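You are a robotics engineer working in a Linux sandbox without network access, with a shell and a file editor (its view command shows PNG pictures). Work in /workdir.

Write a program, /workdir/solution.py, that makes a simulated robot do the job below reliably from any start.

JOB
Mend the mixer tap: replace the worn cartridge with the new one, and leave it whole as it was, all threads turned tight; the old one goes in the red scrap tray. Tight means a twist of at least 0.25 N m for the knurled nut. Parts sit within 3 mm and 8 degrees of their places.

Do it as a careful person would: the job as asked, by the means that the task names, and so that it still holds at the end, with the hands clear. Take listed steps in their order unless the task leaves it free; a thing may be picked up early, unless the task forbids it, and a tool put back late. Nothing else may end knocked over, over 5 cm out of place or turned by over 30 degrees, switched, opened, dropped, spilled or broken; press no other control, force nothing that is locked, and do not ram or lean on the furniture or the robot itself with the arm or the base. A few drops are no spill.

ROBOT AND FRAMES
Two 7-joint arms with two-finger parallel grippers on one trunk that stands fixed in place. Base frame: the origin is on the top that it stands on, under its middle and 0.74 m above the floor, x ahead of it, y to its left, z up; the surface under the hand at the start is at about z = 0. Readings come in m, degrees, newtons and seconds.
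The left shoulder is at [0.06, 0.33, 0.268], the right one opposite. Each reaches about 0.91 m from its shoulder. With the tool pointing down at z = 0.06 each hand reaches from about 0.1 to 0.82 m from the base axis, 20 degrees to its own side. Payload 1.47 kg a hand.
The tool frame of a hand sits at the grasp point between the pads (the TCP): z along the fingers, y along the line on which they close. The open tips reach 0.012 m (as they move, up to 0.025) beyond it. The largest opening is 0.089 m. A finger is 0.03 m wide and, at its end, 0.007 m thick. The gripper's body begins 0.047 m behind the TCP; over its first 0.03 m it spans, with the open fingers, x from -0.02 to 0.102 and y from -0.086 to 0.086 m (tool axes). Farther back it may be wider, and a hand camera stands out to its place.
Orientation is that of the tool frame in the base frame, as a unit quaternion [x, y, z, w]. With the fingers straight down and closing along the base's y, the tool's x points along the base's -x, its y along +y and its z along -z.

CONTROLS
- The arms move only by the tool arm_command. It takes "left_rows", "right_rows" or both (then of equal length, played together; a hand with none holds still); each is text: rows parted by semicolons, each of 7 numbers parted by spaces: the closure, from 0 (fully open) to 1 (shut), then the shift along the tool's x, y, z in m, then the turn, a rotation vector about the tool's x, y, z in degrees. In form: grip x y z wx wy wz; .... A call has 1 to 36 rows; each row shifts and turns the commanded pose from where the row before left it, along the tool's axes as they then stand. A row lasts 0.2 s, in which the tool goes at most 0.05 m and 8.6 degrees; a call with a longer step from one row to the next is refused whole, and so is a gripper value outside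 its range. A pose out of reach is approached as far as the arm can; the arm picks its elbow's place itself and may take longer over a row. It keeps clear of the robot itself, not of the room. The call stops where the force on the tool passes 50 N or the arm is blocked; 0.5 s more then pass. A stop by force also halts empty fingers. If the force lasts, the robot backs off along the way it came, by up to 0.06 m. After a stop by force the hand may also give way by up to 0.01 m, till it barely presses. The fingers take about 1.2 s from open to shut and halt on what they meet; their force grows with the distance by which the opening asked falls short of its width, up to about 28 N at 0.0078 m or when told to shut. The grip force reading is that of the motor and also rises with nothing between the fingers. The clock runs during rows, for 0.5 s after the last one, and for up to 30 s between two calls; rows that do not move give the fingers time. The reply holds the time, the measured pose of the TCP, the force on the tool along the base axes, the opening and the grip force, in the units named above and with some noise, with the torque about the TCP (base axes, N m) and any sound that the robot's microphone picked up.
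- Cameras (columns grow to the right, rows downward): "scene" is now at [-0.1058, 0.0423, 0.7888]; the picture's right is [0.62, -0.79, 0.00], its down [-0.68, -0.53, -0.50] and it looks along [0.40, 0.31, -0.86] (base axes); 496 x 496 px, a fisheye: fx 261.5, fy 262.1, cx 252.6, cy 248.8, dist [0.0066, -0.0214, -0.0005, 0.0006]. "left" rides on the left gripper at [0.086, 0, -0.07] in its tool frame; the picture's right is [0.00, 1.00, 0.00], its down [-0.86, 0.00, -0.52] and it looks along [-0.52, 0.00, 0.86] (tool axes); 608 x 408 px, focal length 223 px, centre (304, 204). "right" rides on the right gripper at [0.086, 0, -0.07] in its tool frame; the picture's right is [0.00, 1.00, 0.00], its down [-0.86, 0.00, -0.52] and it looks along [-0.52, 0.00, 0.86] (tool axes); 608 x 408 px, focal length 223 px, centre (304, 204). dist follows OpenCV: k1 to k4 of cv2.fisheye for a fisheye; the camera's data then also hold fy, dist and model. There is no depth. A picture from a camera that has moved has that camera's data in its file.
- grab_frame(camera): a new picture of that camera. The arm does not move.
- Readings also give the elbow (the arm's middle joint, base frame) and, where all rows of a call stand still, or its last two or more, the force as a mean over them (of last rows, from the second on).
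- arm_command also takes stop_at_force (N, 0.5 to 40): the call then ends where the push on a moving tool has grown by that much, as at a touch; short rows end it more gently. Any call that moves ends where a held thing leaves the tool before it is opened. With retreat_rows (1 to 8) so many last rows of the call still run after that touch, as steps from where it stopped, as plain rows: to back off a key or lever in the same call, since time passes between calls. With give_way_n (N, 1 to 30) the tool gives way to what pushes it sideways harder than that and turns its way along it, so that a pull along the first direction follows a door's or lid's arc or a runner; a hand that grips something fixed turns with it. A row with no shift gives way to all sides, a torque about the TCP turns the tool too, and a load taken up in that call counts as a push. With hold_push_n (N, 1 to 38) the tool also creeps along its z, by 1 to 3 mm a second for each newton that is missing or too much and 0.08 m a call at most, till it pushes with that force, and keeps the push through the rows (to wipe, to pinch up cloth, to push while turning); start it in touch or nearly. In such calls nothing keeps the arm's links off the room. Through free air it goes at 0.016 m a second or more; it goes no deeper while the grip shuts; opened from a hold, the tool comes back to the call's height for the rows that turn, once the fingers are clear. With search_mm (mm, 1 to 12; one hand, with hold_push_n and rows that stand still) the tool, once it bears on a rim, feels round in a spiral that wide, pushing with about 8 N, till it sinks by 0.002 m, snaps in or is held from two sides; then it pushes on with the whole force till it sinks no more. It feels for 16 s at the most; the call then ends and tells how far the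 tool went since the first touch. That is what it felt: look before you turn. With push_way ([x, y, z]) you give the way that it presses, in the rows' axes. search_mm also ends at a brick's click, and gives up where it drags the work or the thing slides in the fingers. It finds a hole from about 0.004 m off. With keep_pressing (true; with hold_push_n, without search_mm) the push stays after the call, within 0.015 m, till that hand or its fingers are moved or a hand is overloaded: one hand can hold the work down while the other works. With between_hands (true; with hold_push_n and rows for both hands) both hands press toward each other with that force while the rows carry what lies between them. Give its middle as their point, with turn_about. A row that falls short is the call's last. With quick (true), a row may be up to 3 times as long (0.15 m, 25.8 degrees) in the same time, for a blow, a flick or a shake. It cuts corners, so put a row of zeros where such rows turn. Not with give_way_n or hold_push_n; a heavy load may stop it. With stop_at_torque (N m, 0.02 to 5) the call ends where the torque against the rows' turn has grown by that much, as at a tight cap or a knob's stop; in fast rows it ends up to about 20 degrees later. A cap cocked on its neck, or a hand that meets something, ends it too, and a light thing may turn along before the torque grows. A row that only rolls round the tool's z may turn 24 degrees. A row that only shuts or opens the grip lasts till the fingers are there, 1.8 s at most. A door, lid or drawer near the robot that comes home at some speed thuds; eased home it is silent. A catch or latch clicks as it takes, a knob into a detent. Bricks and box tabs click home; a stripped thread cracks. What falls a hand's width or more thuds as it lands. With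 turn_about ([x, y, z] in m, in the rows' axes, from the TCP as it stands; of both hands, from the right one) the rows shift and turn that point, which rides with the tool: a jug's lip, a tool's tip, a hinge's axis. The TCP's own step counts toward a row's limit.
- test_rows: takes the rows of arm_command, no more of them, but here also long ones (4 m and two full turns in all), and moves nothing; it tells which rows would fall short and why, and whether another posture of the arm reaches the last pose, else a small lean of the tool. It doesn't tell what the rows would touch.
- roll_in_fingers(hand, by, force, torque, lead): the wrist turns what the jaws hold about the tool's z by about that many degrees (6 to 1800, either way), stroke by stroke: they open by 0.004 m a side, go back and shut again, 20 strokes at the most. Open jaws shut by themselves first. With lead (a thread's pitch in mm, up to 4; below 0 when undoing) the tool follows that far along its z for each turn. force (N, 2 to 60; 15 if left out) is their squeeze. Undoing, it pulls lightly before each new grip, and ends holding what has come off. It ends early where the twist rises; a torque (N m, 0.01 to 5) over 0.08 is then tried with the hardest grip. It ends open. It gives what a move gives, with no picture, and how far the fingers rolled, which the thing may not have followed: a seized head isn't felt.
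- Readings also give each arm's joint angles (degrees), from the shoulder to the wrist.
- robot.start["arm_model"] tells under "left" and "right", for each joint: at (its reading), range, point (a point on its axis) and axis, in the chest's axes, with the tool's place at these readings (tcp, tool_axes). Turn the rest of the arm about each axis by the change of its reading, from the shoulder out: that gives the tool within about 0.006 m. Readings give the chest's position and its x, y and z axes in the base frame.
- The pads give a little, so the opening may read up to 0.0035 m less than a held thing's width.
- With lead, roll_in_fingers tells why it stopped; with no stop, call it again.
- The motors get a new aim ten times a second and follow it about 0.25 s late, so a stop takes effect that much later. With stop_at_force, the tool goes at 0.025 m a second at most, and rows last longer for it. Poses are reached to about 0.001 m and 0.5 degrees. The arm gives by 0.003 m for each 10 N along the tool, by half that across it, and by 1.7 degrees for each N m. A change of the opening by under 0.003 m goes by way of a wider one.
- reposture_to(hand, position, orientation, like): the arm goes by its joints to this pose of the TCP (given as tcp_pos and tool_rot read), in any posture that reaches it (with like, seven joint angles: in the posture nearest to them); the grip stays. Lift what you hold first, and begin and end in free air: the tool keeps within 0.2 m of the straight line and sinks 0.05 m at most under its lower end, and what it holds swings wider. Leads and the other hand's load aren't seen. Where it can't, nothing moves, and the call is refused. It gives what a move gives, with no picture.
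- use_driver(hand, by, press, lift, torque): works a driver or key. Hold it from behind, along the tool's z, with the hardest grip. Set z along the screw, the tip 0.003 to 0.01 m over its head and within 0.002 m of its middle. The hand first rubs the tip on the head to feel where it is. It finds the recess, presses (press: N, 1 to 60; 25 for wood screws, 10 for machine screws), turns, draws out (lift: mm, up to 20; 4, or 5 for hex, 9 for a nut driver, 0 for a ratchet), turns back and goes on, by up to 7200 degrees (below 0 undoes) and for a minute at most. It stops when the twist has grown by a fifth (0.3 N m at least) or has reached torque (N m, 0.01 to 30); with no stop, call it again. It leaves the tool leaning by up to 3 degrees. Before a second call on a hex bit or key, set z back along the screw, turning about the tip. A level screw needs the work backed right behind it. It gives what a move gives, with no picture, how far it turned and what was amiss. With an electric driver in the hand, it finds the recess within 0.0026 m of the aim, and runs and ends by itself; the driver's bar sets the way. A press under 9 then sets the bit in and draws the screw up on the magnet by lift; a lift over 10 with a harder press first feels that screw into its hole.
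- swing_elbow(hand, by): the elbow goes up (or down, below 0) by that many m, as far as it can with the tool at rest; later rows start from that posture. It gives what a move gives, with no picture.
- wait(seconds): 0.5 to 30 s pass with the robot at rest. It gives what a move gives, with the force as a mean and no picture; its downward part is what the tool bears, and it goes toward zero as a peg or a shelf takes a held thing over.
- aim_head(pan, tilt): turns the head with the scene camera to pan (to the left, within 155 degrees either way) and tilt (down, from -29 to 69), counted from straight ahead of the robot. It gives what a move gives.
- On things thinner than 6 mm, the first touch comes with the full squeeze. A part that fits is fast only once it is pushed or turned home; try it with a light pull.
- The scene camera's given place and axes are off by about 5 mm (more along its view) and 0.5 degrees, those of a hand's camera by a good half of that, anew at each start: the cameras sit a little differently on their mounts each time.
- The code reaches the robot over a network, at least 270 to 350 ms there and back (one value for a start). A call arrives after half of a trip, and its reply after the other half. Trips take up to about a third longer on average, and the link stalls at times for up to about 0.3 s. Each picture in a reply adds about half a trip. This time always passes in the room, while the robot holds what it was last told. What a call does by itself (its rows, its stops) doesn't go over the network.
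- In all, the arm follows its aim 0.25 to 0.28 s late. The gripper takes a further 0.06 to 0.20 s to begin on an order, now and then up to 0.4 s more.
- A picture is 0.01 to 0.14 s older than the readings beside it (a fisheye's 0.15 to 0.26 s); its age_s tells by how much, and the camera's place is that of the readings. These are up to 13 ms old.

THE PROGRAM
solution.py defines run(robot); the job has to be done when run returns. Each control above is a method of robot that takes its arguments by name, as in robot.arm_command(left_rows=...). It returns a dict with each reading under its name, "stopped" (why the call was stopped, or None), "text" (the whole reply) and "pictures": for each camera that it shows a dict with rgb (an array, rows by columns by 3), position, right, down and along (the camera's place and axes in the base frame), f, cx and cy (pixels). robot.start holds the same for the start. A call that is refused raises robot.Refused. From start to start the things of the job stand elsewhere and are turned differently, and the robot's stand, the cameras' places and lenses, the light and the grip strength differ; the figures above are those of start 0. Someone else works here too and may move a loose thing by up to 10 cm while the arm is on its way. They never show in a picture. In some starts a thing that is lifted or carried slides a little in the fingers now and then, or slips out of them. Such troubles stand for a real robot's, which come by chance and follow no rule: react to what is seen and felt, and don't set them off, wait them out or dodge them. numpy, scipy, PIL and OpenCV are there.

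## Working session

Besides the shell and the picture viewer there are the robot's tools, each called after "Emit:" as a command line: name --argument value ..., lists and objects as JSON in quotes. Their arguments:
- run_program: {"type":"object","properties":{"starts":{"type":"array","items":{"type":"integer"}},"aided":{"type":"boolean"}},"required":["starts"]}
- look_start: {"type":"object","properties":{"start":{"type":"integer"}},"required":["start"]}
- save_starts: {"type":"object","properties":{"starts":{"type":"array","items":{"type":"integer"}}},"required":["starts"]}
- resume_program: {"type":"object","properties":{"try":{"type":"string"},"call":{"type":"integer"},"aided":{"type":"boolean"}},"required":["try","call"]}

Start 0 reads:
t: 0.0
left_tcp_pos: [0.3885, 0.2514, 0.3446]
left_tool_rot: [0.0, 1.0, 0.001, 0.001]
left_contact_force: [0.2, -0.8, -0.8]
left_ft_torque: [0.02, 0.0, -0.01]
left_width: 0.0889
left_grasp_force: 0.0
left_joint angles: [49.0, -31.4, -26.1, 123.3, -13.3, 85.5, -152.7]
left_elbow: [0.0059, 0.4295, 0.5428]
right_tcp_pos: [0.3187, -0.0321, 0.4098]
right_tool_rot: [0.0, 1.0, 0.0, 0.0]
right_contact_force: [-0.3, 0.6, -0.4]
right_ft_torque: [0.0, 0.02, 0.0]
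right_width: 0.0887
right_grasp_force: 0.1
right_joint angles: [44.0, -14.1, 4.1, 101.7, 1.0, 92.4, -131.9]
right_elbow: [0.0396, -0.3433, 0.5635]
chest position: [0.0001, -0.0001, 0.2681]
chest axes: [[1.0, -0.0002, 0.0], [0.0002, 1.0, 0.0], [0.0, 0.0, 1.0]]
head pan, tilt: [38.0, 59.8]
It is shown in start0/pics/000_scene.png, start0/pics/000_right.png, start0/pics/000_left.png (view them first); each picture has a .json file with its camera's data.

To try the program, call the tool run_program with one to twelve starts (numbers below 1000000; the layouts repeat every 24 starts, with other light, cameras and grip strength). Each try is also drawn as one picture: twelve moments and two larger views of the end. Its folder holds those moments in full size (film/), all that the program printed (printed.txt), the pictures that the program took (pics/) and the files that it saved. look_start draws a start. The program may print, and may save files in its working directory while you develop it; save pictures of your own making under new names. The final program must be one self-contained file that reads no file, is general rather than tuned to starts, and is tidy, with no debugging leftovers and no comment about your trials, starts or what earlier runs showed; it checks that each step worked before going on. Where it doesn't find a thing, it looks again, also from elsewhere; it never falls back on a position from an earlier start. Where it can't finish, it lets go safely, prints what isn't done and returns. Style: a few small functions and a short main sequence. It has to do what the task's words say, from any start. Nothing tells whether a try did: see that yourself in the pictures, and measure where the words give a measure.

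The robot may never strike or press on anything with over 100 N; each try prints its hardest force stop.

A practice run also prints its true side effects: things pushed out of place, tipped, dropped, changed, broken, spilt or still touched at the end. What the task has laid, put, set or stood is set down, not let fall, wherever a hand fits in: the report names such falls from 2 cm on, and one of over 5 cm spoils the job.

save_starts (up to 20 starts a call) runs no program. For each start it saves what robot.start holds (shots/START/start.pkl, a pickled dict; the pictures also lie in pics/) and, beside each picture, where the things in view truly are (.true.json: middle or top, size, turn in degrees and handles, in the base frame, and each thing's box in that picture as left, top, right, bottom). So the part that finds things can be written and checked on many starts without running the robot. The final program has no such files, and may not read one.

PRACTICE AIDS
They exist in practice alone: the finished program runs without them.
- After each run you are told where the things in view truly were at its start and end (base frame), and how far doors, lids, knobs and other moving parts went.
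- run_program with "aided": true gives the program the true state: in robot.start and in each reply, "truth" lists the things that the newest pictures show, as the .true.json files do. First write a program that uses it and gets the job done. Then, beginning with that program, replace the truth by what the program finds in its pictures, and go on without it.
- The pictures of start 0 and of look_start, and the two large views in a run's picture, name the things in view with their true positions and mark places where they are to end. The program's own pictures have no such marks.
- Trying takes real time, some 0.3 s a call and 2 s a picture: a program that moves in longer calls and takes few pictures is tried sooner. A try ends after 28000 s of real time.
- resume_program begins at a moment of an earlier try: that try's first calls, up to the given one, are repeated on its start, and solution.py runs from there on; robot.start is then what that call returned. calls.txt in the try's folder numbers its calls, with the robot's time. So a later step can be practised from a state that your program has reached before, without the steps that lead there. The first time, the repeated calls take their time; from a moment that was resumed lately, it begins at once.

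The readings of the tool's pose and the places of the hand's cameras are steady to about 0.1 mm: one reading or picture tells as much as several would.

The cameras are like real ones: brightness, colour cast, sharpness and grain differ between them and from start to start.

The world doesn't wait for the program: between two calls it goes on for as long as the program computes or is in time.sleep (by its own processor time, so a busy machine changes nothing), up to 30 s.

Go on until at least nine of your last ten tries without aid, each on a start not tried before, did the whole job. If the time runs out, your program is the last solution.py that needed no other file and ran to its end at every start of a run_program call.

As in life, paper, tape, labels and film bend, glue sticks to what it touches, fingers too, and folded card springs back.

```bash
cd /workdir; ls -laR . | head -50; cat start0/pics/*.json; nproc; free -g
```

```text
.:
total 16
drwxr-xr-x  4 agent agent 4096 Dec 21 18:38 .
drwxr-xr-x 22 root  root  4096 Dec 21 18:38 ..
drwxr-xr-x  2 agent agent 4096 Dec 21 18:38 pics
drwxr-xr-x  3 agent agent 4096 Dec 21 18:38 start0

./pics:
total 8
drwxr-xr-x 2 agent agent 4096 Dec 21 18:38 .
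drwxr-xr-x 4 agent agent 4096 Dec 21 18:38 ..

./start0:
total 12
drwxr-xr-x 3 agent agent 4096 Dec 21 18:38 .
drwxr-xr-x 4 agent agent 4096 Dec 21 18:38 ..
drwxr-xr-x 2 agent agent 4096 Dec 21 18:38 pics

./start0/pics:
total 888
drwxr-xr-x 2 agent agent   4096 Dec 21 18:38 .
drwxr-xr-x 3 agent agent   4096 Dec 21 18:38 ..
-rw-r--r-- 1 agent agent    192 Jan  1  1970 000_left.json
-rw-r--r-- 1 agent agent 274656 Jan  1  1970 000_left.png
-rw-r--r-- 1 agent agent    196 Jan  1  1970 000_right.json
-rw-r--r-- 1 agent agent 278869 Jan  1  1970 000_right.png
-rw-r--r-- 1 agent agent    276 Jan  1  1970 000_scene.json
-rw-r--r-- 1 agent agent 327386 Jan  1  1970 000_scene.png
{"position": [0.3019, 0.2506, 0.4148], "right": [-0.0002, 1.0, 0.0031], "down": [0.856, -0.0015, 0.517], "along": [0.517, 0.0028, -0.856], "f": 222.6, "cx": 304.0, "cy": 204.0, "age_s": 0.034}{"position": [0.2329, -0.0319, 0.479], "right": [-0.0001, 1.0, 0.0021], "down": [0.8568, -0.0011, 0.5157], "along": [0.5157, 0.0018, -0.8568], "f": 222.6, "cx": 304.0, "cy": 204.0, "age_s": 0.045}{"position": [-0.1058, 0.0423, 0.7888], "right": [0.6155, -0.7882, 0.0], "down": [-0.6812, -0.5319, -0.5031], "along": [0.3965, 0.3096, -0.8642], "f": 261.5, "cx": 252.6, "cy": 248.8, "fy": 262.1, "dist": [0.0066, -0.0214, -0.0005, 0.0006], "model": "fisheye", "age_s": 0.205}2
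               total        used        free      shared  buff/cache   available
Mem:               3           0           3           0           0           3
Swap:              0           0           0
```

View /workdir/start0/pics/000_scene.png

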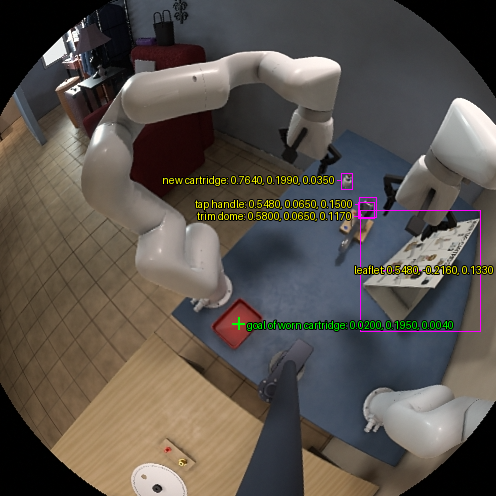

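View /workdir/start0/pics/000_right.png

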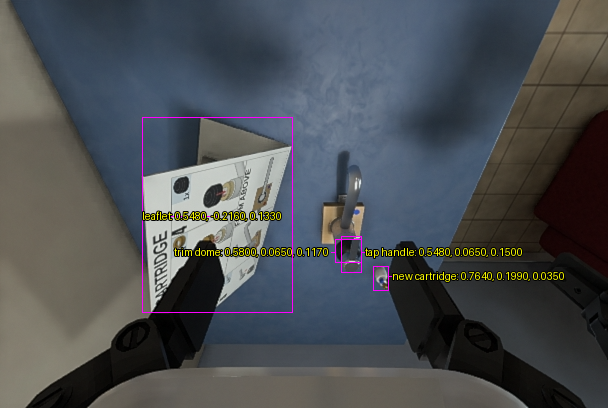

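View /workdir/start0/pics/000_left.png

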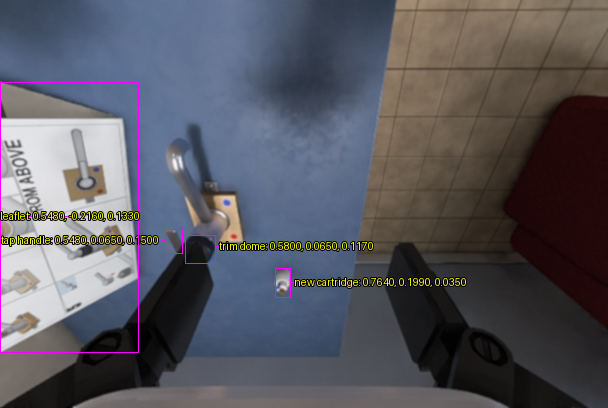

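Emit:
save_starts --starts '[0,1,2,3,4,5,6,7,8,9,10,11,12,13,14,15,16,17,18,19]'

```text
shots/0: start.pkl, pics/000_scene.true.json, pics/000_right.true.json, pics/000_left.true.json
shots/1: start.pkl, pics/000_scene.true.json, pics/000_right.true.json, pics/000_left.true.json
shots/2: start.pkl, pics/000_scene.true.json, pics/000_right.true.json, pics/000_left.true.json
shots/3: start.pkl, pics/000_scene.true.json, pics/000_right.true.json, pics/000_left.true.json
shots/4: start.pkl, pics/000_scene.true.json, pics/000_right.true.json, pics/000_left.true.json
shots/5: start.pkl, pics/000_scene.true.json, pics/000_right.true.json, pics/000_left.true.json
shots/6: start.pkl, pics/000_scene.true.json, pics/000_right.true.json, pics/000_left.true.json
shots/7: start.pkl, pics/000_scene.true.json, pics/000_right.true.json, pics/000_left.true.json
shots/8: start.pkl, pics/000_scene.true.json, pics/000_right.true.json, pics/000_left.true.json
shots/9: start.pkl, pics/000_scene.true.json, pics/000_right.true.json, pics/000_left.true.json
shots/10: start.pkl, pics/000_scene.true.json, pics/000_right.true.json, pics/000_left.true.json
shots/11: start.pkl, pics/000_scene.true.json, pics/000_right.true.json, pics/000_left.true.json
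shots/12: start.pkl, pics/000_scene.true.json, pics/000_right.true.json, pics/000_left.true.json
shots/13: start.pkl, pics/000_scene.true.json, pics/000_right.true.json, pics/000_left.true.json
shots/14: start.pkl, pics/000_scene.true.json, pics/000_right.true.json, pics/000_left.true.json
shots/15: start.pkl, pics/000_scene.true.json, pics/000_right.true.json, pics/000_left.true.json
shots/16: start.pkl, pics/000_scene.true.json, pics/000_right.true.json, pics/000_left.true.json
shots/17: start.pkl, pics/000_scene.true.json, pics/000_right.true.json, pics/000_left.true.json
shots/18: start.pkl, pics/000_scene.true.json, pics/000_right.true.json, pics/000_left.true.json
shots/19: start.pkl, pics/000_scene.true.json, pics/000_right.true.json, pics/000_left.true.json
```

Emit:
look_start --start 1

```text
t: 0.0
left_tcp_pos: [0.3989, 0.2345, 0.3639]
left_tool_rot: [0.0, 1.0, 0.0, 0.001]
left_contact_force: [0.3, 0.7, -0.4]
left_ft_torque: [0.01, 0.0, 0.03]
left_width: 0.089
left_grasp_force: 0.0
left_joint angles: [75.1, -35.9, -41.1, 116.7, -22.7, 91.8, -140.8]
left_elbow: [0.0573, 0.4745, 0.5279]
right_tcp_pos: [0.3167, -0.0486, 0.3763]
right_tool_rot: [0.0, 1.0, 0.0, 0.0]
right_contact_force: [1.0, 0.0, 0.1]
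right_ft_torque: [-0.01, 0.01, 0.01]
right_width: 0.0887
right_grasp_force: 0.0
right_joint angles: [42.3, -18.1, 4.3, 110.9, 1.3, 87.2, -133.7]
right_elbow: [0.0294, -0.3561, 0.5661]
chest position: [0.0, 0.0002, 0.268]
chest axes: [[1.0, 0.0, 0.0], [0.0, 1.0, 0.0], [0.0, 0.0, 1.0]]
head pan, tilt: [22.2, 55.6]
pictures: runs/002_start1/pics/000_scene.png, runs/002_start1/pics/000_right.png, runs/002_start1/pics/000_left.png
```

```bash
cd /workdir; ls -R shots/0; for f in shots/0/pics/*.true.json; do echo $f; cat $f; echo; done; python3 -c "
import pickle
s=pickle.load(open('shots/0/start.pkl','rb'))
for k,v in s.items():
    if k=='pictures':
        for c,p in v.items(): print(c,{a:(b if a!='rgb' else b.shape) for a,b in p.items()})
    else: print(k,v)
"; python3 -V; python3 -c "import cv2,scipy,numpy;print(cv2.__version__,scipy.__version__,numpy.__version__)"; pip list 2>/dev/null
```

```text
shots/0:
pics
start.pkl

shots/0/pics:
000_left.json
000_left.png
000_left.true.json
000_right.json
000_right.png
000_right.true.json
000_scene.json
000_scene.png
000_scene.true.json
shots/0/pics/000_left.true.json
{"time_s": 0.0, "things": [{"name": "new cartridge", "centre": [0.764, 0.199, 0.035], "size": [0.035, 0.035, 0.069], "yaw": -131.0, "tilt": 0, "foot_top_z": [0.0, 0.069], "box": [275, 268, 290, 297]}, {"name": "tap handle", "centre": [0.548, 0.065, 0.15], "size": [0.099, 0.036, 0.034], "yaw": 180.0, "tilt": 3, "foot_top_z": [0.13, 0.17], "box": [165, 229, 182, 253]}, {"name": "trim dome", "centre": [0.58, 0.065, 0.117], "size": [0.054, 0.054, 0.028], "yaw": 180.0, "tilt": 0, "foot_top_z": [0.103, 0.131], "box": [185, 235, 215, 263]}, {"name": "scrap", "top": [0.02, 0.195, 0.004], "size": [0.124, 0.094], "yaw": 176.0}, {"name": "leaflet", "centre": [0.548, -0.216,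 0.133], "size": [0.42, 0.193, 0.265], "yaw": 162.0, "tilt": 0, "foot_top_z": [0.0, 0.265], "box": [0, 82, 138, 352]}]}
shots/0/pics/000_right.true.json
{"time_s": 0.0, "things": [{"name": "new cartridge", "centre": [0.764, 0.199, 0.035], "size": [0.035, 0.035, 0.069], "yaw": -131.0, "tilt": 0, "foot_top_z": [0.0, 0.069], "box": [373, 266, 388, 290]}, {"name": "tap handle", "centre": [0.548, 0.065, 0.15], "size": [0.099, 0.036, 0.034], "yaw": 180.0, "tilt": 3, "foot_top_z": [0.13, 0.17], "box": [341, 236, 361, 272]}, {"name": "trim dome", "centre": [0.58, 0.065, 0.117], "size": [0.054, 0.054, 0.028], "yaw": 180.0, "tilt": 0, "foot_top_z": [0.103, 0.131], "box": [335, 239, 361, 262]}, {"name": "scrap", "top": [0.02, 0.195, 0.004], "size": [0.124, 0.094], "yaw": 176.0}, {"name": "leaflet", "centre": [0.548, -0.216, 0.133], "size": [0.42, 0.193, 0.265], "yaw": 162.0, "tilt": 0, "foot_top_z": [0.0, 0.265], "box": [142, 117, 292, 312]}]}
shots/0/pics/000_scene.true.json
{"time_s": 0.0, "things": [{"name": "new cartridge", "centre": [0.764, 0.199, 0.035], "size": [0.035, 0.035, 0.069], "yaw": -131.0, "tilt": 0, "foot_top_z": [0.0, 0.069], "box": [341, 173, 352, 189]}, {"name": "tap handle", "centre": [0.548, 0.065, 0.15], "size": [0.099, 0.036, 0.034], "yaw": 180.0, "tilt": 3, "foot_top_z": [0.13, 0.17], "box": [359, 197, 376, 217]}, {"name": "trim dome", "centre": [0.58, 0.065, 0.117], "size": [0.054, 0.054, 0.028], "yaw": 180.0, "tilt": 0, "foot_top_z": [0.103, 0.131], "box": [358, 202, 374, 218]}, {"name": "scrap", "top": [0.02, 0.195, 0.004], "size": [0.124, 0.094], "yaw": 176.0}, {"name": "leaflet", "centre": [0.548, -0.216, 0.133], "size": [0.42, 0.193, 0.265], "yaw": 162.0, "tilt": 0, "foot_top_z": [0.0, 0.265], "box": [360, 210, 480, 331]}]}
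stopped None
text t: 0.0
left_tcp_pos: [0.3885, 0.2514, 0.3446]
left_tool_rot: [0.0, 1.0, 0.001, 0.001]
left_contact_force: [0.2, -0.8, -0.8]
left_ft_torque: [0.02, 0.0, -0.01]
left_width: 0.0889
left_grasp_force: 0.0
left_joint angles: [49.0, -31.4, -26.1, 123.3, -13.3, 85.5, -152.7]
left_elbow: [0.0059, 0.4295, 0.5428]
right_tcp_pos: [0.3187, -0.0321, 0.4098]
right_tool_rot: [0.0, 1.0, 0.0, 0.0]
right_contact_force: [-0.3, 0.6, -0.4]
right_ft_torque: [0.0, 0.02, 0.0]
right_width: 0.0887
right_grasp_force: 0.1
right_joint angles: [44.0, -14.1, 4.1, 101.7, 1.0, 92.4, -131.9]
right_elbow: [0.0396, -0.3433, 0.5635]
chest position: [0.0001, -0.0001, 0.2681]
chest axes: [[1.0, -0.0002, 0.0], [0.0002, 1.0, 0.0], [0.0, 0.0, 1.0]]
head pan, tilt: [38.0, 59.8]
t 0.0
left_tcp_pos [0.3885, 0.2514, 0.3446]
left_tool_rot [0.0, 1.0, 0.001, 0.001]
left_contact_force [0.2, -0.8, -0.8]
left_ft_torque [0.02, 0.0, -0.01]
left_width 0.0889
left_grasp_force 0.0
left_joint angles [49.0, -31.4, -26.1, 123.3, -13.3, 85.5, -152.7]
left_elbow [0.0059, 0.4295, 0.5428]
right_tcp_pos [0.3187, -0.0321, 0.4098]
right_tool_rot [0.0, 1.0, 0.0, 0.0]
right_contact_force [-0.3, 0.6, -0.4]
right_ft_torque [0.0, 0.02, 0.0]
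right_width 0.0887
right_grasp_force 0.1
right_joint angles [44.0, -14.1, 4.1, 101.7, 1.0, 92.4, -131.9]
right_elbow [0.0396, -0.3433, 0.5635]
chest position [0.0001, -0.0001, 0.2681]
chest axes [[1.0, -0.0002, 0.0], [0.0002, 1.0, 0.0], [0.0, 0.0, 1.0]]
head pan, tilt [38.0, 59.8]
scene {'position': array([-0.1058,  0.0423,  0.7888]), 'right': array([ 0.6155, -0.7882,  0.    ]), 'down': array([-0.6812, -0.5319, -0.5031]), 'along': array([ 0.3965,  0.3096, -0.8642]), 'f': 261.5, 'cx': 252.6, 'cy': 248.8, 'fy': 262.1, 'dist': array([ 0.0066, -0.0214, -0.0005,  0.0006]), 'model': 'fisheye', 'age_s': 0.205, 'rgb': (496, 496, 3)}
right {'position': array([ 0.2329, -0.0319,  0.479 ]), 'right': array([-1.0e-04,  1.0e+00,  2.1e-03]), 'down': array([ 0.8568, -0.0011,  0.5157]), 'along': array([ 0.5157,  0.0018, -0.8568]), 'f': 222.6, 'cx': 304.0, 'cy': 204.0, 'age_s': 0.045, 'rgb': (408, 608, 3)}
left {'position': array([0.3019, 0.2506, 0.4148]), 'right': array([-2.0e-04,  1.0e+00,  3.1e-03]), 'down': array([ 0.856 , -0.0015,  0.517 ]), 'along': array([ 0.517 ,  0.0028, -0.856 ]), 'f': 222.6, 'cx': 304.0, 'cy': 204.0, 'age_s': 0.034, 'rgb': (408, 608, 3)}
arm_model {'left': {'at': [48.95, -31.35, -26.08, 123.28, -13.35, 85.49, -152.69], 'range': [[-175.0, 175.0], [-116.0, 118.0], [-175.0, 175.0], [-3.0, 181.0], [-175.0, 175.0], [-95.0, 178.0], [-175.0, 175.0]], 'point': [[0.06, 0.33, 0.0], [0.06, 0.33, 0.0], [-0.0401, 0.445, 0.2503], [0.0037, 0.4298, 0.2748], [0.3205, 0.2861, 0.3233], [0.3205, 0.2861, 0.3233], [0.3881, 0.2513, 0.2263]], 'axis': [[0.0, 0.0, -1.0], [0.7542, 0.6567, 0.0], [0.3417, -0.3924, -0.854], [0.4309, 0.8729, -0.2287], [-0.8857, 0.4576, 0.078], [0.4591, 0.8884, 0.0015], [-0.0013, -0.001, 1.0]], 'slides': [False, False, False, False, False, False, False], 'tcp':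 [0.3883, 0.2515, 0.0765], 'tool_axes': [[-1.0, 0.0003, -0.0013], [0.0003, 1.0, 0.001], [0.0013, 0.001, -1.0]]}, 'right': {'at': [44.03, -14.14, 4.11, 101.74, 1.01, 92.37, -131.93], 'range': [[-175.0, 175.0], [-116.0, 118.0], [-175.0, 175.0], [-3.0, 181.0], [-175.0, 175.0], [-95.0, 178.0], [-175.0, 175.0]], 'point': [[0.06, -0.33, 0.0], [0.06, -0.33, 0.0], [0.0085, -0.3797, 0.2842], [0.0424, -0.3417, 0.297], [0.268, -0.0887, 0.3885], [0.268, -0.0887, 0.3885], [0.3188, -0.0321, 0.2915]], 'axis': [[0.0, 0.0, 1.0], [-0.695, 0.719, 0.0], [-0.1756, -0.1698, 0.9697], [-0.7432, 0.6688, -0.0175], [0.6678, 0.7432, 0.0412], [-0.7438, 0.6684, 0.0001], [-0.0001, -0.0001, -1.0]], 'slides': [False, False, False, False, False, False, False], 'tcp': [0.3188, -0.0322, 0.1417], 'tool_axes': [[-1.0, 0.0002, 0.0001], [0.0002, 1.0, -0.0001], [-0.0001, -0.0001, -1.0]]}}
Python 3.13.15
4.12.0 1.16.1 2.3.5
```

View /workdir/runs/002_start1/pics/000_scene.png

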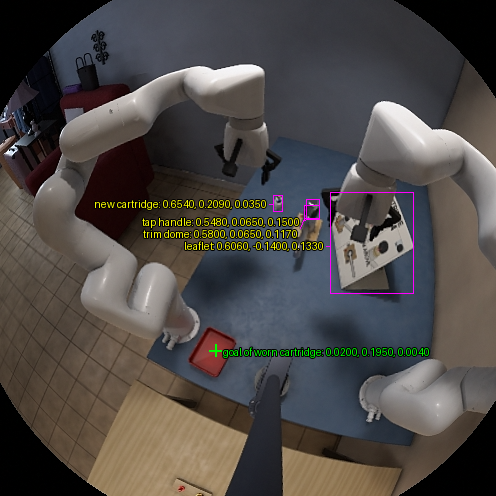

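Emit:
save_starts --starts '[20,21,22,23,24,25,26,27,48,49,100,101]'

```text
shots/20: start.pkl, pics/000_scene.true.json, pics/000_right.true.json, pics/000_left.true.json
shots/21: start.pkl, pics/000_scene.true.json, pics/000_right.true.json, pics/000_left.true.json
shots/22: start.pkl, pics/000_scene.true.json, pics/000_right.true.json, pics/000_left.true.json
shots/23: start.pkl, pics/000_scene.true.json, pics/000_right.true.json, pics/000_left.true.json
shots/24: start.pkl, pics/000_scene.true.json, pics/000_right.true.json, pics/000_left.true.json
shots/25: start.pkl, pics/000_scene.true.json, pics/000_right.true.json, pics/000_left.true.json
shots/26: start.pkl, pics/000_scene.true.json, pics/000_right.true.json, pics/000_left.true.json
shots/27: start.pkl, pics/000_scene.true.json, pics/000_right.true.json, pics/000_left.true.json
shots/48: start.pkl, pics/000_scene.true.json, pics/000_right.true.json, pics/000_left.true.json
shots/49: start.pkl, pics/000_scene.true.json, pics/000_right.true.json, pics/000_left.true.json
shots/100: start.pkl, pics/000_scene.true.json, pics/000_right.true.json, pics/000_left.true.json
shots/101: start.pkl, pics/000_scene.true.json, pics/000_right.true.json, pics/000_left.true.json
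```

```bash
cd /workdir; cat > ls_truth.py <<'E'
import json,glob,pickle,sys,os
for s in sorted(int(x) for x in os.listdir('shots')):
    th={}
    for f in glob.glob(f'shots/{s}/pics/*.true.json'):
        for t in json.load(open(f))['things']: th[t['name']]=t
    st=pickle.load(open(f'shots/{s}/start.pkl','rb'))
    print(s, ' | '.join(f"{n[:7]} {t.get('centre',t.get('top'))} {t['yaw']:.0f}" for n,t in sorted(th.items())), st['left_tcp_pos'], st['right_tcp_pos'], st['head pan, tilt'])
E
python3 ls_truth.py
```

```text
0 leaflet [0.548, -0.216, 0.133] 162 | new car [0.764, 0.199, 0.035] -131 | scrap [0.02, 0.195, 0.004] 176 | tap han [0.548, 0.065, 0.15] 180 | trim do [0.58, 0.065, 0.117] 180 [0.3885, 0.2514, 0.3446] [0.3187, -0.0321, 0.4098] [38.0, 59.8]
1 leaflet [0.606, -0.14, 0.133] -160 | new car [0.654, 0.209, 0.035] -145 | scrap [0.02, 0.195, 0.004] 176 | tap han [0.548, 0.065, 0.15] -180 | trim do [0.58, 0.065, 0.117] 180 [0.3989, 0.2345, 0.3639] [0.3167, -0.0486, 0.3763] [22.2, 55.6]
2 leaflet [0.581, -0.182, 0.133] 162 | new car [0.534, 0.164, 0.035] -47 | scrap [0.02, 0.195, 0.004] 176 | tap han [0.548, 0.065, 0.15] 180 | trim do [0.58, 0.065, 0.117] 180 [0.3026, 0.2486, 0.4191] [0.3172, -0.0447, 0.3724] [43.1, 68.8]
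3 leaflet [0.693, -0.179, 0.133] -162 | new car [0.615, 0.196, 0.035] 40 | scrap [0.02, 0.195, 0.004] 176 | tap han [0.548, 0.065, 0.15] 180 | trim do [0.58, 0.065, 0.117] 180 [0.4014, 0.2308, 0.3108] [0.3801, -0.0938, 0.3618] [11.5, 63.6]
4 new car [0.307, -0.24, 0.035] -2 | scrap [0.295, 0.38, 0.004] 86 | tap han [0.165, -0.148, 0.15] 90 | trim do [0.165, -0.18, 0.117] 90 [0.4617, 0.029, 0.3521] [0.3463, -0.3068, 0.38] [-17.5, 47.6]
5 leaflet [0.508, -0.122, 0.133] -47 | new car [0.199, 0.001, 0.035] -94 | scrap [0.555, -0.69, 0.004] -49 | tap han [0.274, -0.224, 0.15] -45 | trim do [0.251, -0.202, 0.117] -45 [0.3911, -0.0198, 0.4101] [0.365, -0.4093, 0.3955] [-51.3, 50.6]
6 new car [0.335, -0.205, 0.035] -132 | scrap [0.295, 0.38, 0.004] 86 | tap han [0.165, -0.148, 0.15] 90 | trim do [0.165, -0.18, 0.117] 90 [0.4628, 0.0003, 0.3619] [0.415, -0.3897, 0.3273] [-11.5, 58.7]
7 leaflet [0.564, -0.177, 0.133] 163 | new car [0.703, 0.023, 0.035] -96 | scrap [0.02, 0.195, 0.004] 176 | tap han [0.548, 0.065, 0.15] 180 | trim do [0.58, 0.065, 0.117] 180 [0.3279, 0.2144, 0.3776] [0.386, -0.0662, 0.3443] [-0.5, 65.5]
8 leaflet [0.425, 0.023, 0.133] -40 | new car [0.17, 0.006, 0.035] -15 | scrap [0.555, -0.69, 0.004] -49 | tap han [0.274, -0.224, 0.15] -45 | trim do [0.251, -0.202, 0.117] -45 [0.388, -0.0525, 0.2904] [0.3269, -0.4087, 0.3795] [-31.2, 43.5]
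9 new car [0.545, 0.216, 0.035] 96 | scrap [0.02, 0.195, 0.004] 176 | tap han [0.548, 0.065, 0.15] 180 | trim do [0.58, 0.065, 0.117] 180 [0.353, 0.2991, 0.3806] [0.319, -0.0302, 0.3835] [26.9, 50.3]
10 new car [0.118, -0.082, 0.035] 143 | tap han [0.115, 0.102, 0.15] 90 | trim do [0.115, 0.07, 0.117] 90 [0.4477, 0.4881, 0.3999] [0.3914, 0.018, 0.3858] [12.0, 64.2]
11 leaflet [0.535, -0.245, 0.133] -78 | new car [0.126, 0.066, 0.035] 99 | scrap [0.105, -0.68, 0.004] -94 | tap han [0.235, -0.152, 0.15] -90 | trim do [0.235, -0.12, 0.117] -90 [0.3191, -0.0276, 0.3965] [0.3673, -0.4447, 0.3587] [-64.7, 68.8]
12 leaflet [0.544, -0.181, 0.133] -70 | new car [0.072, -0.09, 0.035] 177 | tap han [0.235, -0.152, 0.15] -90 | trim do [0.235, -0.12, 0.117] -90 [0.316, -0.0521, 0.4122] [0.3333, -0.4915, 0.3636] [-71.8, 59.7]
13 leaflet [0.551, -0.21, 0.133] -161 | new car [0.703, 0.096, 0.035] -36 | scrap [0.02, 0.195, 0.004] 176 | tap han [0.548, 0.065, 0.15] 180 | trim do [0.58, 0.065, 0.117] 180 [0.3612, 0.2898, 0.3985] [0.3172, -0.046, 0.3726] [43.8, 48.7]
14 new car [0.184, -0.313, 0.035] -112 | tap han [0.115, -0.098, 0.15] 90 | trim do [0.115, -0.13, 0.117] 90 [0.4619, 0.0267, 0.376] [0.44, -0.4343, 0.3735] [33.6, 52.4]
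15 leaflet [0.569, -0.319, 0.133] -175 | new car [0.565, -0.078, 0.035] 175 | scrap [0.02, 0.195, 0.004] 176 | tap han [0.548, 0.065, 0.15] 180 | trim do [0.58, 0.065, 0.117] 180 [0.3375, 0.1985, 0.3646] [0.3679, -0.1344, 0.3383] [40.3, 68.8]
16 new car [0.255, -0.325, 0.035] -174 | scrap [0.295, 0.38, 0.004] 86 | tap han [0.165, -0.148, 0.15] 90 | trim do [0.165, -0.18, 0.117] 90 [0.4617, -0.0279, 0.3516] [0.3815, -0.5149, 0.3368] [7.7, 65.5]
17 new car [0.317, 0.132, 0.035] 178 | red scr [0.295, 0.68, 0.015] 86 | scrap [0.295, 0.68, 0.004] 86 | tap han [0.165, 0.152, 0.15] 90 | trim do [0.165, 0.12, 0.117] 90 [0.363, 0.5237, 0.3521] [0.3174, 0.0441, 0.372] [35.0, 68.8]
18 leaflet [0.6, -0.237, 0.133] 165 | new car [0.762, 0.039, 0.035] -79 | scrap [0.02, 0.195, 0.004] 176 | tap han [0.548, 0.065, 0.15] 180 | trim do [0.58, 0.065, 0.117] 180 [0.3295, 0.2112, 0.394] [0.3783, -0.1021, 0.3921] [26.0, 64.4]
19 leaflet [0.697, -0.142, 0.133] -177 | new car [0.622, 0.183, 0.035] 59 | scrap [0.02, 0.195, 0.004] 176 | tap han [0.548, 0.065, 0.15] 180 | trim do [0.58, 0.065, 0.117] 180 [0.3867, 0.2541, 0.3724] [0.3901, -0.0346, 0.3367] [27.7, 68.8]
20 leaflet [0.533, 0.043, 0.133] -109 | new car [0.311, 0.219, 0.035] 67 | tap han [0.185, -0.002, 0.15] -90 | trim do [0.185, 0.03, 0.117] -90 [0.3182, 0.0378, 0.3745] [0.3713, -0.2761, 0.3383] [-4.9, 46.5]
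21 leaflet [0.589, -0.235, 0.133] -106 | new car [0.154, -0.03, 0.035] -133 | tap han [0.235, -0.152, 0.15] -90 | trim do [0.235, -0.12, 0.117] -90 [0.3909, -0.0243, 0.3985] [0.3157, -0.4549, 0.4026] [-62.0, 62.0]
22 leaflet [0.665, -0.178, 0.133] -162 | new car [0.587, 0.235, 0.035] 96 | scrap [0.02, 0.195, 0.004] 176 | tap han [0.548, 0.065, 0.15] 180 | trim do [0.58, 0.065, 0.117] 180 [0.3609, 0.2897, 0.3355] [0.3836, -0.0795, 0.3314] [18.5, 50.7]
23 leaflet [0.57, -0.179, 0.133] -80 | new car [0.148, -0.227, 0.035] 86 | scrap [0.105, -0.68, 0.004] -94 | tap han [0.235, -0.152, 0.15] -90 | trim do [0.235, -0.12, 0.117] -90 [0.3873, -0.057, 0.3325] [0.3813, -0.4665, 0.3524] [-33.9, 56.8]
24 leaflet [0.548, -0.216, 0.133] 162 | new car [0.764, 0.199, 0.035] -131 | scrap [0.02, 0.195, 0.004] 176 | tap han [0.548, 0.065, 0.15] 180 | trim do [0.58, 0.065, 0.117] 180 [0.3586, 0.293, 0.323] [0.4598, -0.0529, 0.3584] [-12.9, 57.8]
25 leaflet [0.606, -0.14, 0.133] -160 | new car [0.654, 0.209, 0.035] -145 | scrap [0.02, 0.195, 0.004] 176 | tap han [0.548, 0.065, 0.15] 180 | trim do [0.58, 0.065, 0.117] 180 [0.3726, 0.2744, 0.392] [0.3801, -0.0939, 0.3138] [14.9, 56.4]
26 leaflet [0.581, -0.182, 0.133] 162 | new car [0.534, 0.164, 0.035] -47 | scrap [0.02, 0.195, 0.004] 176 | tap han [0.548, 0.065, 0.15] 180 | trim do [0.58, 0.065, 0.117] 180 [0.3001, 0.2518, 0.4008] [0.377, -0.1055, 0.3862] [18.3, 65.9]
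27 leaflet [0.693, -0.179, 0.133] -162 | new car [0.615, 0.196, 0.035] 40 | scrap [0.02, 0.195, 0.004] 176 | tap han [0.548, 0.065, 0.15] 180 | trim do [0.58, 0.065, 0.117] 180 [0.3378, 0.1979, 0.3421] [0.3787, -0.1002, 0.3181] [12.2, 60.7]
48 leaflet [0.548, -0.216, 0.133] 162 | new car [0.764, 0.199, 0.035] -131 | scrap [0.02, 0.195, 0.004] 176 | tap han [0.548, 0.065, 0.15] 180 | trim do [0.58, 0.065, 0.117] 180 [0.3017, 0.2498, 0.4023] [0.3786, -0.1001, 0.3652] [50.8, 68.8]
49 leaflet [0.606, -0.14, 0.133] -160 | new car [0.654, 0.209, 0.035] -145 | scrap [0.02, 0.195, 0.004] 176 | tap han [0.548, 0.065, 0.15] 180 | trim do [0.58, 0.065, 0.117] 180 [0.374, 0.2728, 0.3905] [0.3851, -0.0717, 0.3815] [-3.9, 54.8]
100 new car [0.307, -0.239, 0.035] -2 | scrap [0.295, 0.38, 0.004] 86 | tap han [0.165, -0.148, 0.15] 90 | trim do [0.165, -0.18, 0.117] 90 [0.4628, -0.0035, 0.3589] [0.4133, -0.5036, 0.4173] [-8.1, 51.9]
101 leaflet [0.508, -0.122, 0.133] -47 | new car [0.199, 0.001, 0.035] -94 | red scr [0.555, -0.69, 0.015] -49 | scrap [0.555, -0.69, 0.004] -49 | tap han [0.274, -0.224, 0.15] -45 | trim do [0.251, -0.202, 0.117] -45 [0.3899, -0.038, 0.3328] [0.3653, -0.5264, 0.3414] [-50.2, 42.8]
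```

```bash
cd /workdir; mkdir -p v; cat > mont.py <<'E'
import sys,cv2,numpy as np
def mont(files,out,cols=3,scale=1.0,labels=None):
    ims=[cv2.imread(f) if isinstance(f,str) else f for f in files]
    ims=[cv2.resize(i,None,fx=scale,fy=scale,interpolation=cv2.INTER_AREA if scale<1 else cv2.INTER_CUBIC) for i in ims]
    h=max(i.shape[0] for i in ims);w=max(i.shape[1] for i in ims)
    rows=(len(ims)+cols-1)//cols
    M=np.zeros((rows*h,cols*w,3),np.uint8)
    for k,i in enumerate(ims):
        M[k//cols*h:k//cols*h+i.shape[0],k%cols*w:k%cols*w+i.shape[1]]=i
        lab=labels[k] if labels else (files[k][-40:] if isinstance(files[k],str) else str(k))
        cv2.putText(M,lab,(k%cols*w+3,k//cols*h+14),0,0.45,(0,255,255),1)
    cv2.imwrite(out,M)
if __name__=='__main__':
    mont(sys.argv[4:],sys.argv[1],int(sys.argv[2]),float(sys.argv[3]))
E
python3 mont.py v/m.png 3 1 $(for s in 4 5 10 11 14 17 20 8 12; do echo shots/$s/pics/000_scene.png; done)
```

```text
(no output)
```

View /workdir/v/m.png

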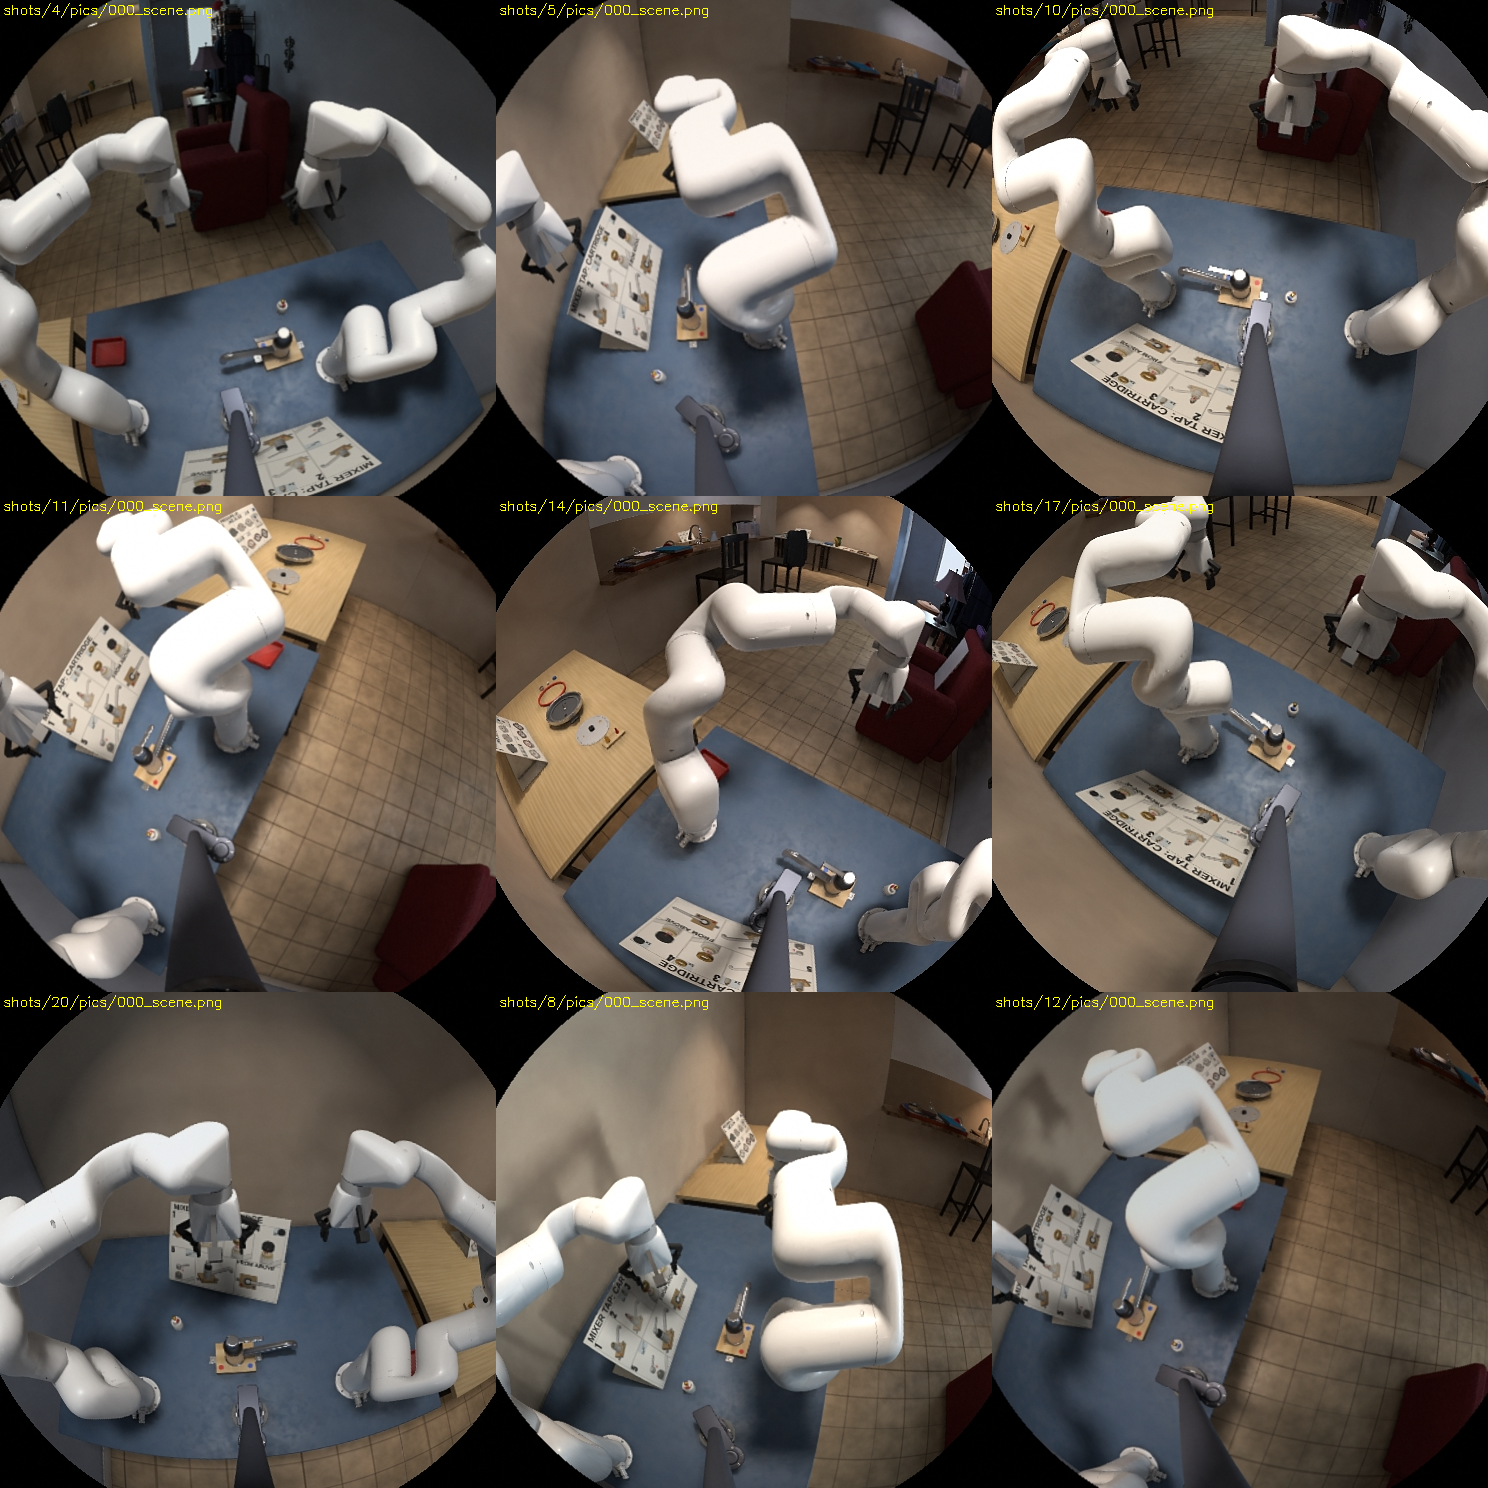

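```bash
cd /workdir; mkdir -p dev; cat > dev/base.py <<'E'
import os, pickle
import numpy as np, cv2
from scipy.spatial.transform import Rotation as Rot

def rz(d): return Rot.from_euler('z', d, degrees=True).as_matrix()
def ry(d): return Rot.from_euler('y', d, degrees=True).as_matrix()
def rx(d): return Rot.from_euler('x', d, degrees=True).as_matrix()
DOWN = np.diag([-1., 1., -1.])
def down(yaw, pitch=0):
    return rz(yaw) @ ry(-pitch) @ DOWN
CAM = np.array([0.086, 0, -0.07])
LOOK = np.array([-0.516, 0, 0.857])

class Bot:
    def __init__(s, robot):
        s.r = robot; s.last = robot.start; s.grip = {'left': 0., 'right': 0.}
        for h in s.grip:
            if s.last[h+'_width'] < 0.085: s.grip[h] = 1.0
    def pose(s, h):
        return np.array(s.last[h+'_tcp_pos']), Rot.from_quat(s.last[h+'_tool_rot']).as_matrix()
    def call(s, name, quiet=False, **kw):
        r = getattr(s.r, name)(**kw)
        if 't' in r and 'left_tcp_pos' in r: s.last = r
        return r
    def rows(s, h, p, R, step=0.04, turn=8, p0=None, R0=None):
        if p0 is None: p0, R0 = s.pose(h)
        if R is None: R = R0
        rv = Rot.from_matrix(R0.T @ R).as_rotvec(degrees=True)
        d = np.array(p) - p0
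        n = int(max(1, np.ceil(np.linalg.norm(d)/step), np.ceil(np.linalg.norm(rv)/turn)))
        out = []
        for i in range(n):
            Ri = R0 @ Rot.from_rotvec(rv*i/n, degrees=True).as_matrix()
            out.append([s.grip[h], *(Ri.T @ d/n), *(rv/n)])
        return out
    def play(s, h, rows, **kw):
        for i in range(0, len(rows), 36):
            r = s.call('arm_command', **{h+'_rows': txt(rows[i:i+36])}, **kw)
            if r['stopped']: print('STOP', r['stopped']); break
        return r
    def move(s, h, p, R=None, step=0.04, turn=8, **kw):
        r = s.play(h, s.rows(h, p, R, step, turn), **kw)
        q, Q = s.pose(h)
        print('move', h, np.round(p,4), 'err', np.round((q-p)*1000,1), 'rot', 0 if R is None else round(np.degrees(Rot.from_matrix(Q.T@R).magnitude()),1), 'F', r[h+'_contact_force'], 'T', r[h+'_ft_torque'], 'w', r[h+'_width'], 't', r['t'])
        return r
    def setgrip(s, h, g, n=2, **kw):
        s.grip[h] = g
        r = s.play(h, [[g,0,0,0,0,0,0]]*n, **kw)
        print('grip', h, g, 'w', r[h+'_width'], 'gf', r[h+'_grasp_force'], 'F', r[h+'_contact_force'], 'T', r[h+'_ft_torque'],'t', r['t'])
        return r
    def look(s, h, target, dist, R):
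        c = np.array(target) - R @ LOOK * dist
        s.move(h, c - R @ CAM, R)
        return s.snap(h)
    def snap(s, c):
        return s.r.grab_frame(camera=c)
def txt(rows):
    return '; '.join(' '.join('%.5f' % v for v in r) for r in rows)
def truth(r):
    return {t['name']: t for t in r.get('truth', [])}
E
cat > dev/e1.py <<'E'
def run(robot):
    b = Bot(robot)
    print(os.getcwd(), os.path.exists('/workdir/dev'))
    print(robot.start.get('truth'))
    b.move('right', [0.37,-0.4,0.4])
    c = np.array([0.533,0.043,0.133]); yaw=-19
    f = rz(yaw)@[1,0,0]; l = rz(yaw)@[0,1,0]
    face = c - f*0.04
    r = b.look('left', face+[0,0,0.04], 0.24, down(yaw, 30))
    print(r['text'], r.keys())
    print(b.last['text'], b.last.keys(), b.last['pictures'].keys())
    for dl in (0.13,0,-0.13):
        for dz,df in ((0.085,0.03),(-0.02,-0.015)):
            b.look('left', face+l*dl+f*df+[0,0,dz], 0.15, down(yaw, 20))
    b.move('left', [0.35,0.04,0.35], down(0))
    t = np.array([0.185,0.03,0.11])
    b.look('left', t, 0.2, down(0,-30))
    b.look('left', t, 0.16, down(0,-30))
    b.look('left', t, 0.16, down(-90,0))
    b.look('left', t, 0.16, down(-90,40))
E
cat > mk.sh <<'E'
#!/bin/bash
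cd /workdir; cat dev/base.py "$@" > solution.py; python3 -m py_compile solution.py
E
chmod +x mk.sh; ./mk.sh dev/e1.py
```

```text
(no output)
```

Emit:
run_program --starts '[20]' --aided true

```text
start 20: the program ran to its end; ended at 29 s after 24 calls; force stops 0; side effects: none; picture: runs/004_start20/film.png
truly, at the start (base frame, m): new cartridge middle [0.311, 0.219, 0.035], turned 67.0 degrees; tap handle middle [0.185, -0.002, 0.15], turned -90.0 degrees; trim dome middle [0.185, 0.03, 0.117], turned -90.0 degrees; leaflet middle [0.533, 0.043, 0.133], turned -109.0 degrees
truly, at the end (base frame, m): tap handle middle [0.185, -0.002, 0.15], turned -90.0 degrees; trim dome middle [0.185, 0.03, 0.117], turned -90.0 degrees; worn cartridge middle [0.185, 0.03, 0.115], turned -90.0 degrees; leaflet middle [0.533, 0.043, 0.133], turned -109.0 degrees
0.952, -0.044, 0.255]
left_contact_force: [0.4, 0.1, -0.4]
left_ft_torque: [0.0, -0.01, 0.0]
left_width: 0.0889
left_grasp_force: 0.0
left_joint angles: [39.4, -30.6, -0.9, 148.8, -17.7, 34.4, -148.4]
left_elbow: [-0.0181, 0.3953, 0.5453]
right_tcp_pos: [0.3725, -0.4004, 0.4008]
right_tool_rot: [0.0, 1.0, 0.0, 0.0]
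right_contact_force: [0.0, 0.1, -1.5]
right_ft_torque: [0.0, -0.03, 0.01]
right_width: 0.0889
right_grasp_force: 0.1
right_joint angles: [67.0, -51.7, -41.8, 112.1, -33.3, 108.0, -153.5]
right_elbow: [0.0146, -0.5357, 0.4833]
left joints allow a turn about the tool's z of: [60.0, -360.0]
chest position: [-0.0, 0.0001, 0.2679]
chest axes: [[1.0, 0.0, 0.0], [0.0, 1.0, 0.0], [0.0, 0.0, 1.0]]
head pan, tilt: [-4.9, 46.5] dict_keys(['stopped', 'text', 't', 'left_tcp_pos', 'left_tool_rot', 'left_contact_force', 'left_ft_torque', 'left_width', 'left_grasp_force', 'left_joint angles', 'left_elbow', 'right_tcp_pos', 'right_tool_rot', 'right_contact_force', 'right_ft_torque', 'right_width', 'right_grasp_force', 'right_joint angles', 'right_elbow', "left joints allow a turn about the tool's z of", 'chest position', 'chest axes', 'head pan, tilt', 'truth', 'pictures']) dict_keys([])
move left [0.5546 0.1731 0.276 ] err [0.4 1.5 0. ] rot 0.3 F [-0.1, -0.5, 0.1] T [0.01, 0.03, 0.01] w 0.0889 t 5.9
move left [0.512  0.1877 0.171 ] err [ 0.9 -0.9  0.1] rot 0.3 F [-0.7, -0.6, 0.3] T [0.0, 0.02, 0.03] w 0.0889 t 7.8
move left [0.5123 0.0501 0.276 ] err [-2.8  1.4 -0.4] rot 0.1 F [-0.5, 0.4, 0.0] T [0.02, 0.01, -0.01] w 0.0889 t 10.2
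move left [0.4697 0.0648 0.171 ] err [ 1.2 -0.9  1.3] rot 0.3 F [-0.5, -0.5, 0.3] T [-0.02, 0.01, 0.0] w 0.0889 t 12.1
move left [ 0.4699 -0.0728  0.276 ] err [-0.3  0.2  0.7] rot 0.4 F [0.9, -1.3, -0.2] T [0.02, 0.01, -0.01] w 0.0889 t 14.3
move left [ 0.4274 -0.0581  0.171 ] err [ 1.   0.8 -0.6] rot 0.4 F [-0.3, -1.1, 1.4] T [0.02, -0.03, 0.0] w 0.0889 t 16.2
move left [0.35 0.04 0.35] err [-0.2 -2.1 -0.7] rot 0.4 F [-0.3, 0.2, 0.3] T [-0.01, 0.02, 0.01] w 0.0889 t 18.8
move left [0.2208 0.03   0.2064] err [-0.  -2.2 -0.1] rot 0.4 F [0.9, 0.1, -0.7] T [0.02, -0.01, 0.03] w 0.0889 t 20.6
move left [0.2215 0.03   0.1664] err [0.4 1.1 2.5] rot 0.3 F [0.2, -0.2, 0.8] T [0.01, -0.01, 0.0] w 0.0889 t 22.1
move left [0.185  0.0266 0.1771] err [-0.8 -0.2 -3.4] rot 0.2 F [0.4, -0.1, -0.6] T [0.04, 0.0, -0.01] w 0.0889 t 25.8
move left [0.185  0.0705 0.1636] err [-0.1 -2.8  1.3] rot 1.3 F [-0.4, 0.4, 0.0] T [-0.04, 0.03, 0.0] w 0.0889 t 28.4
```

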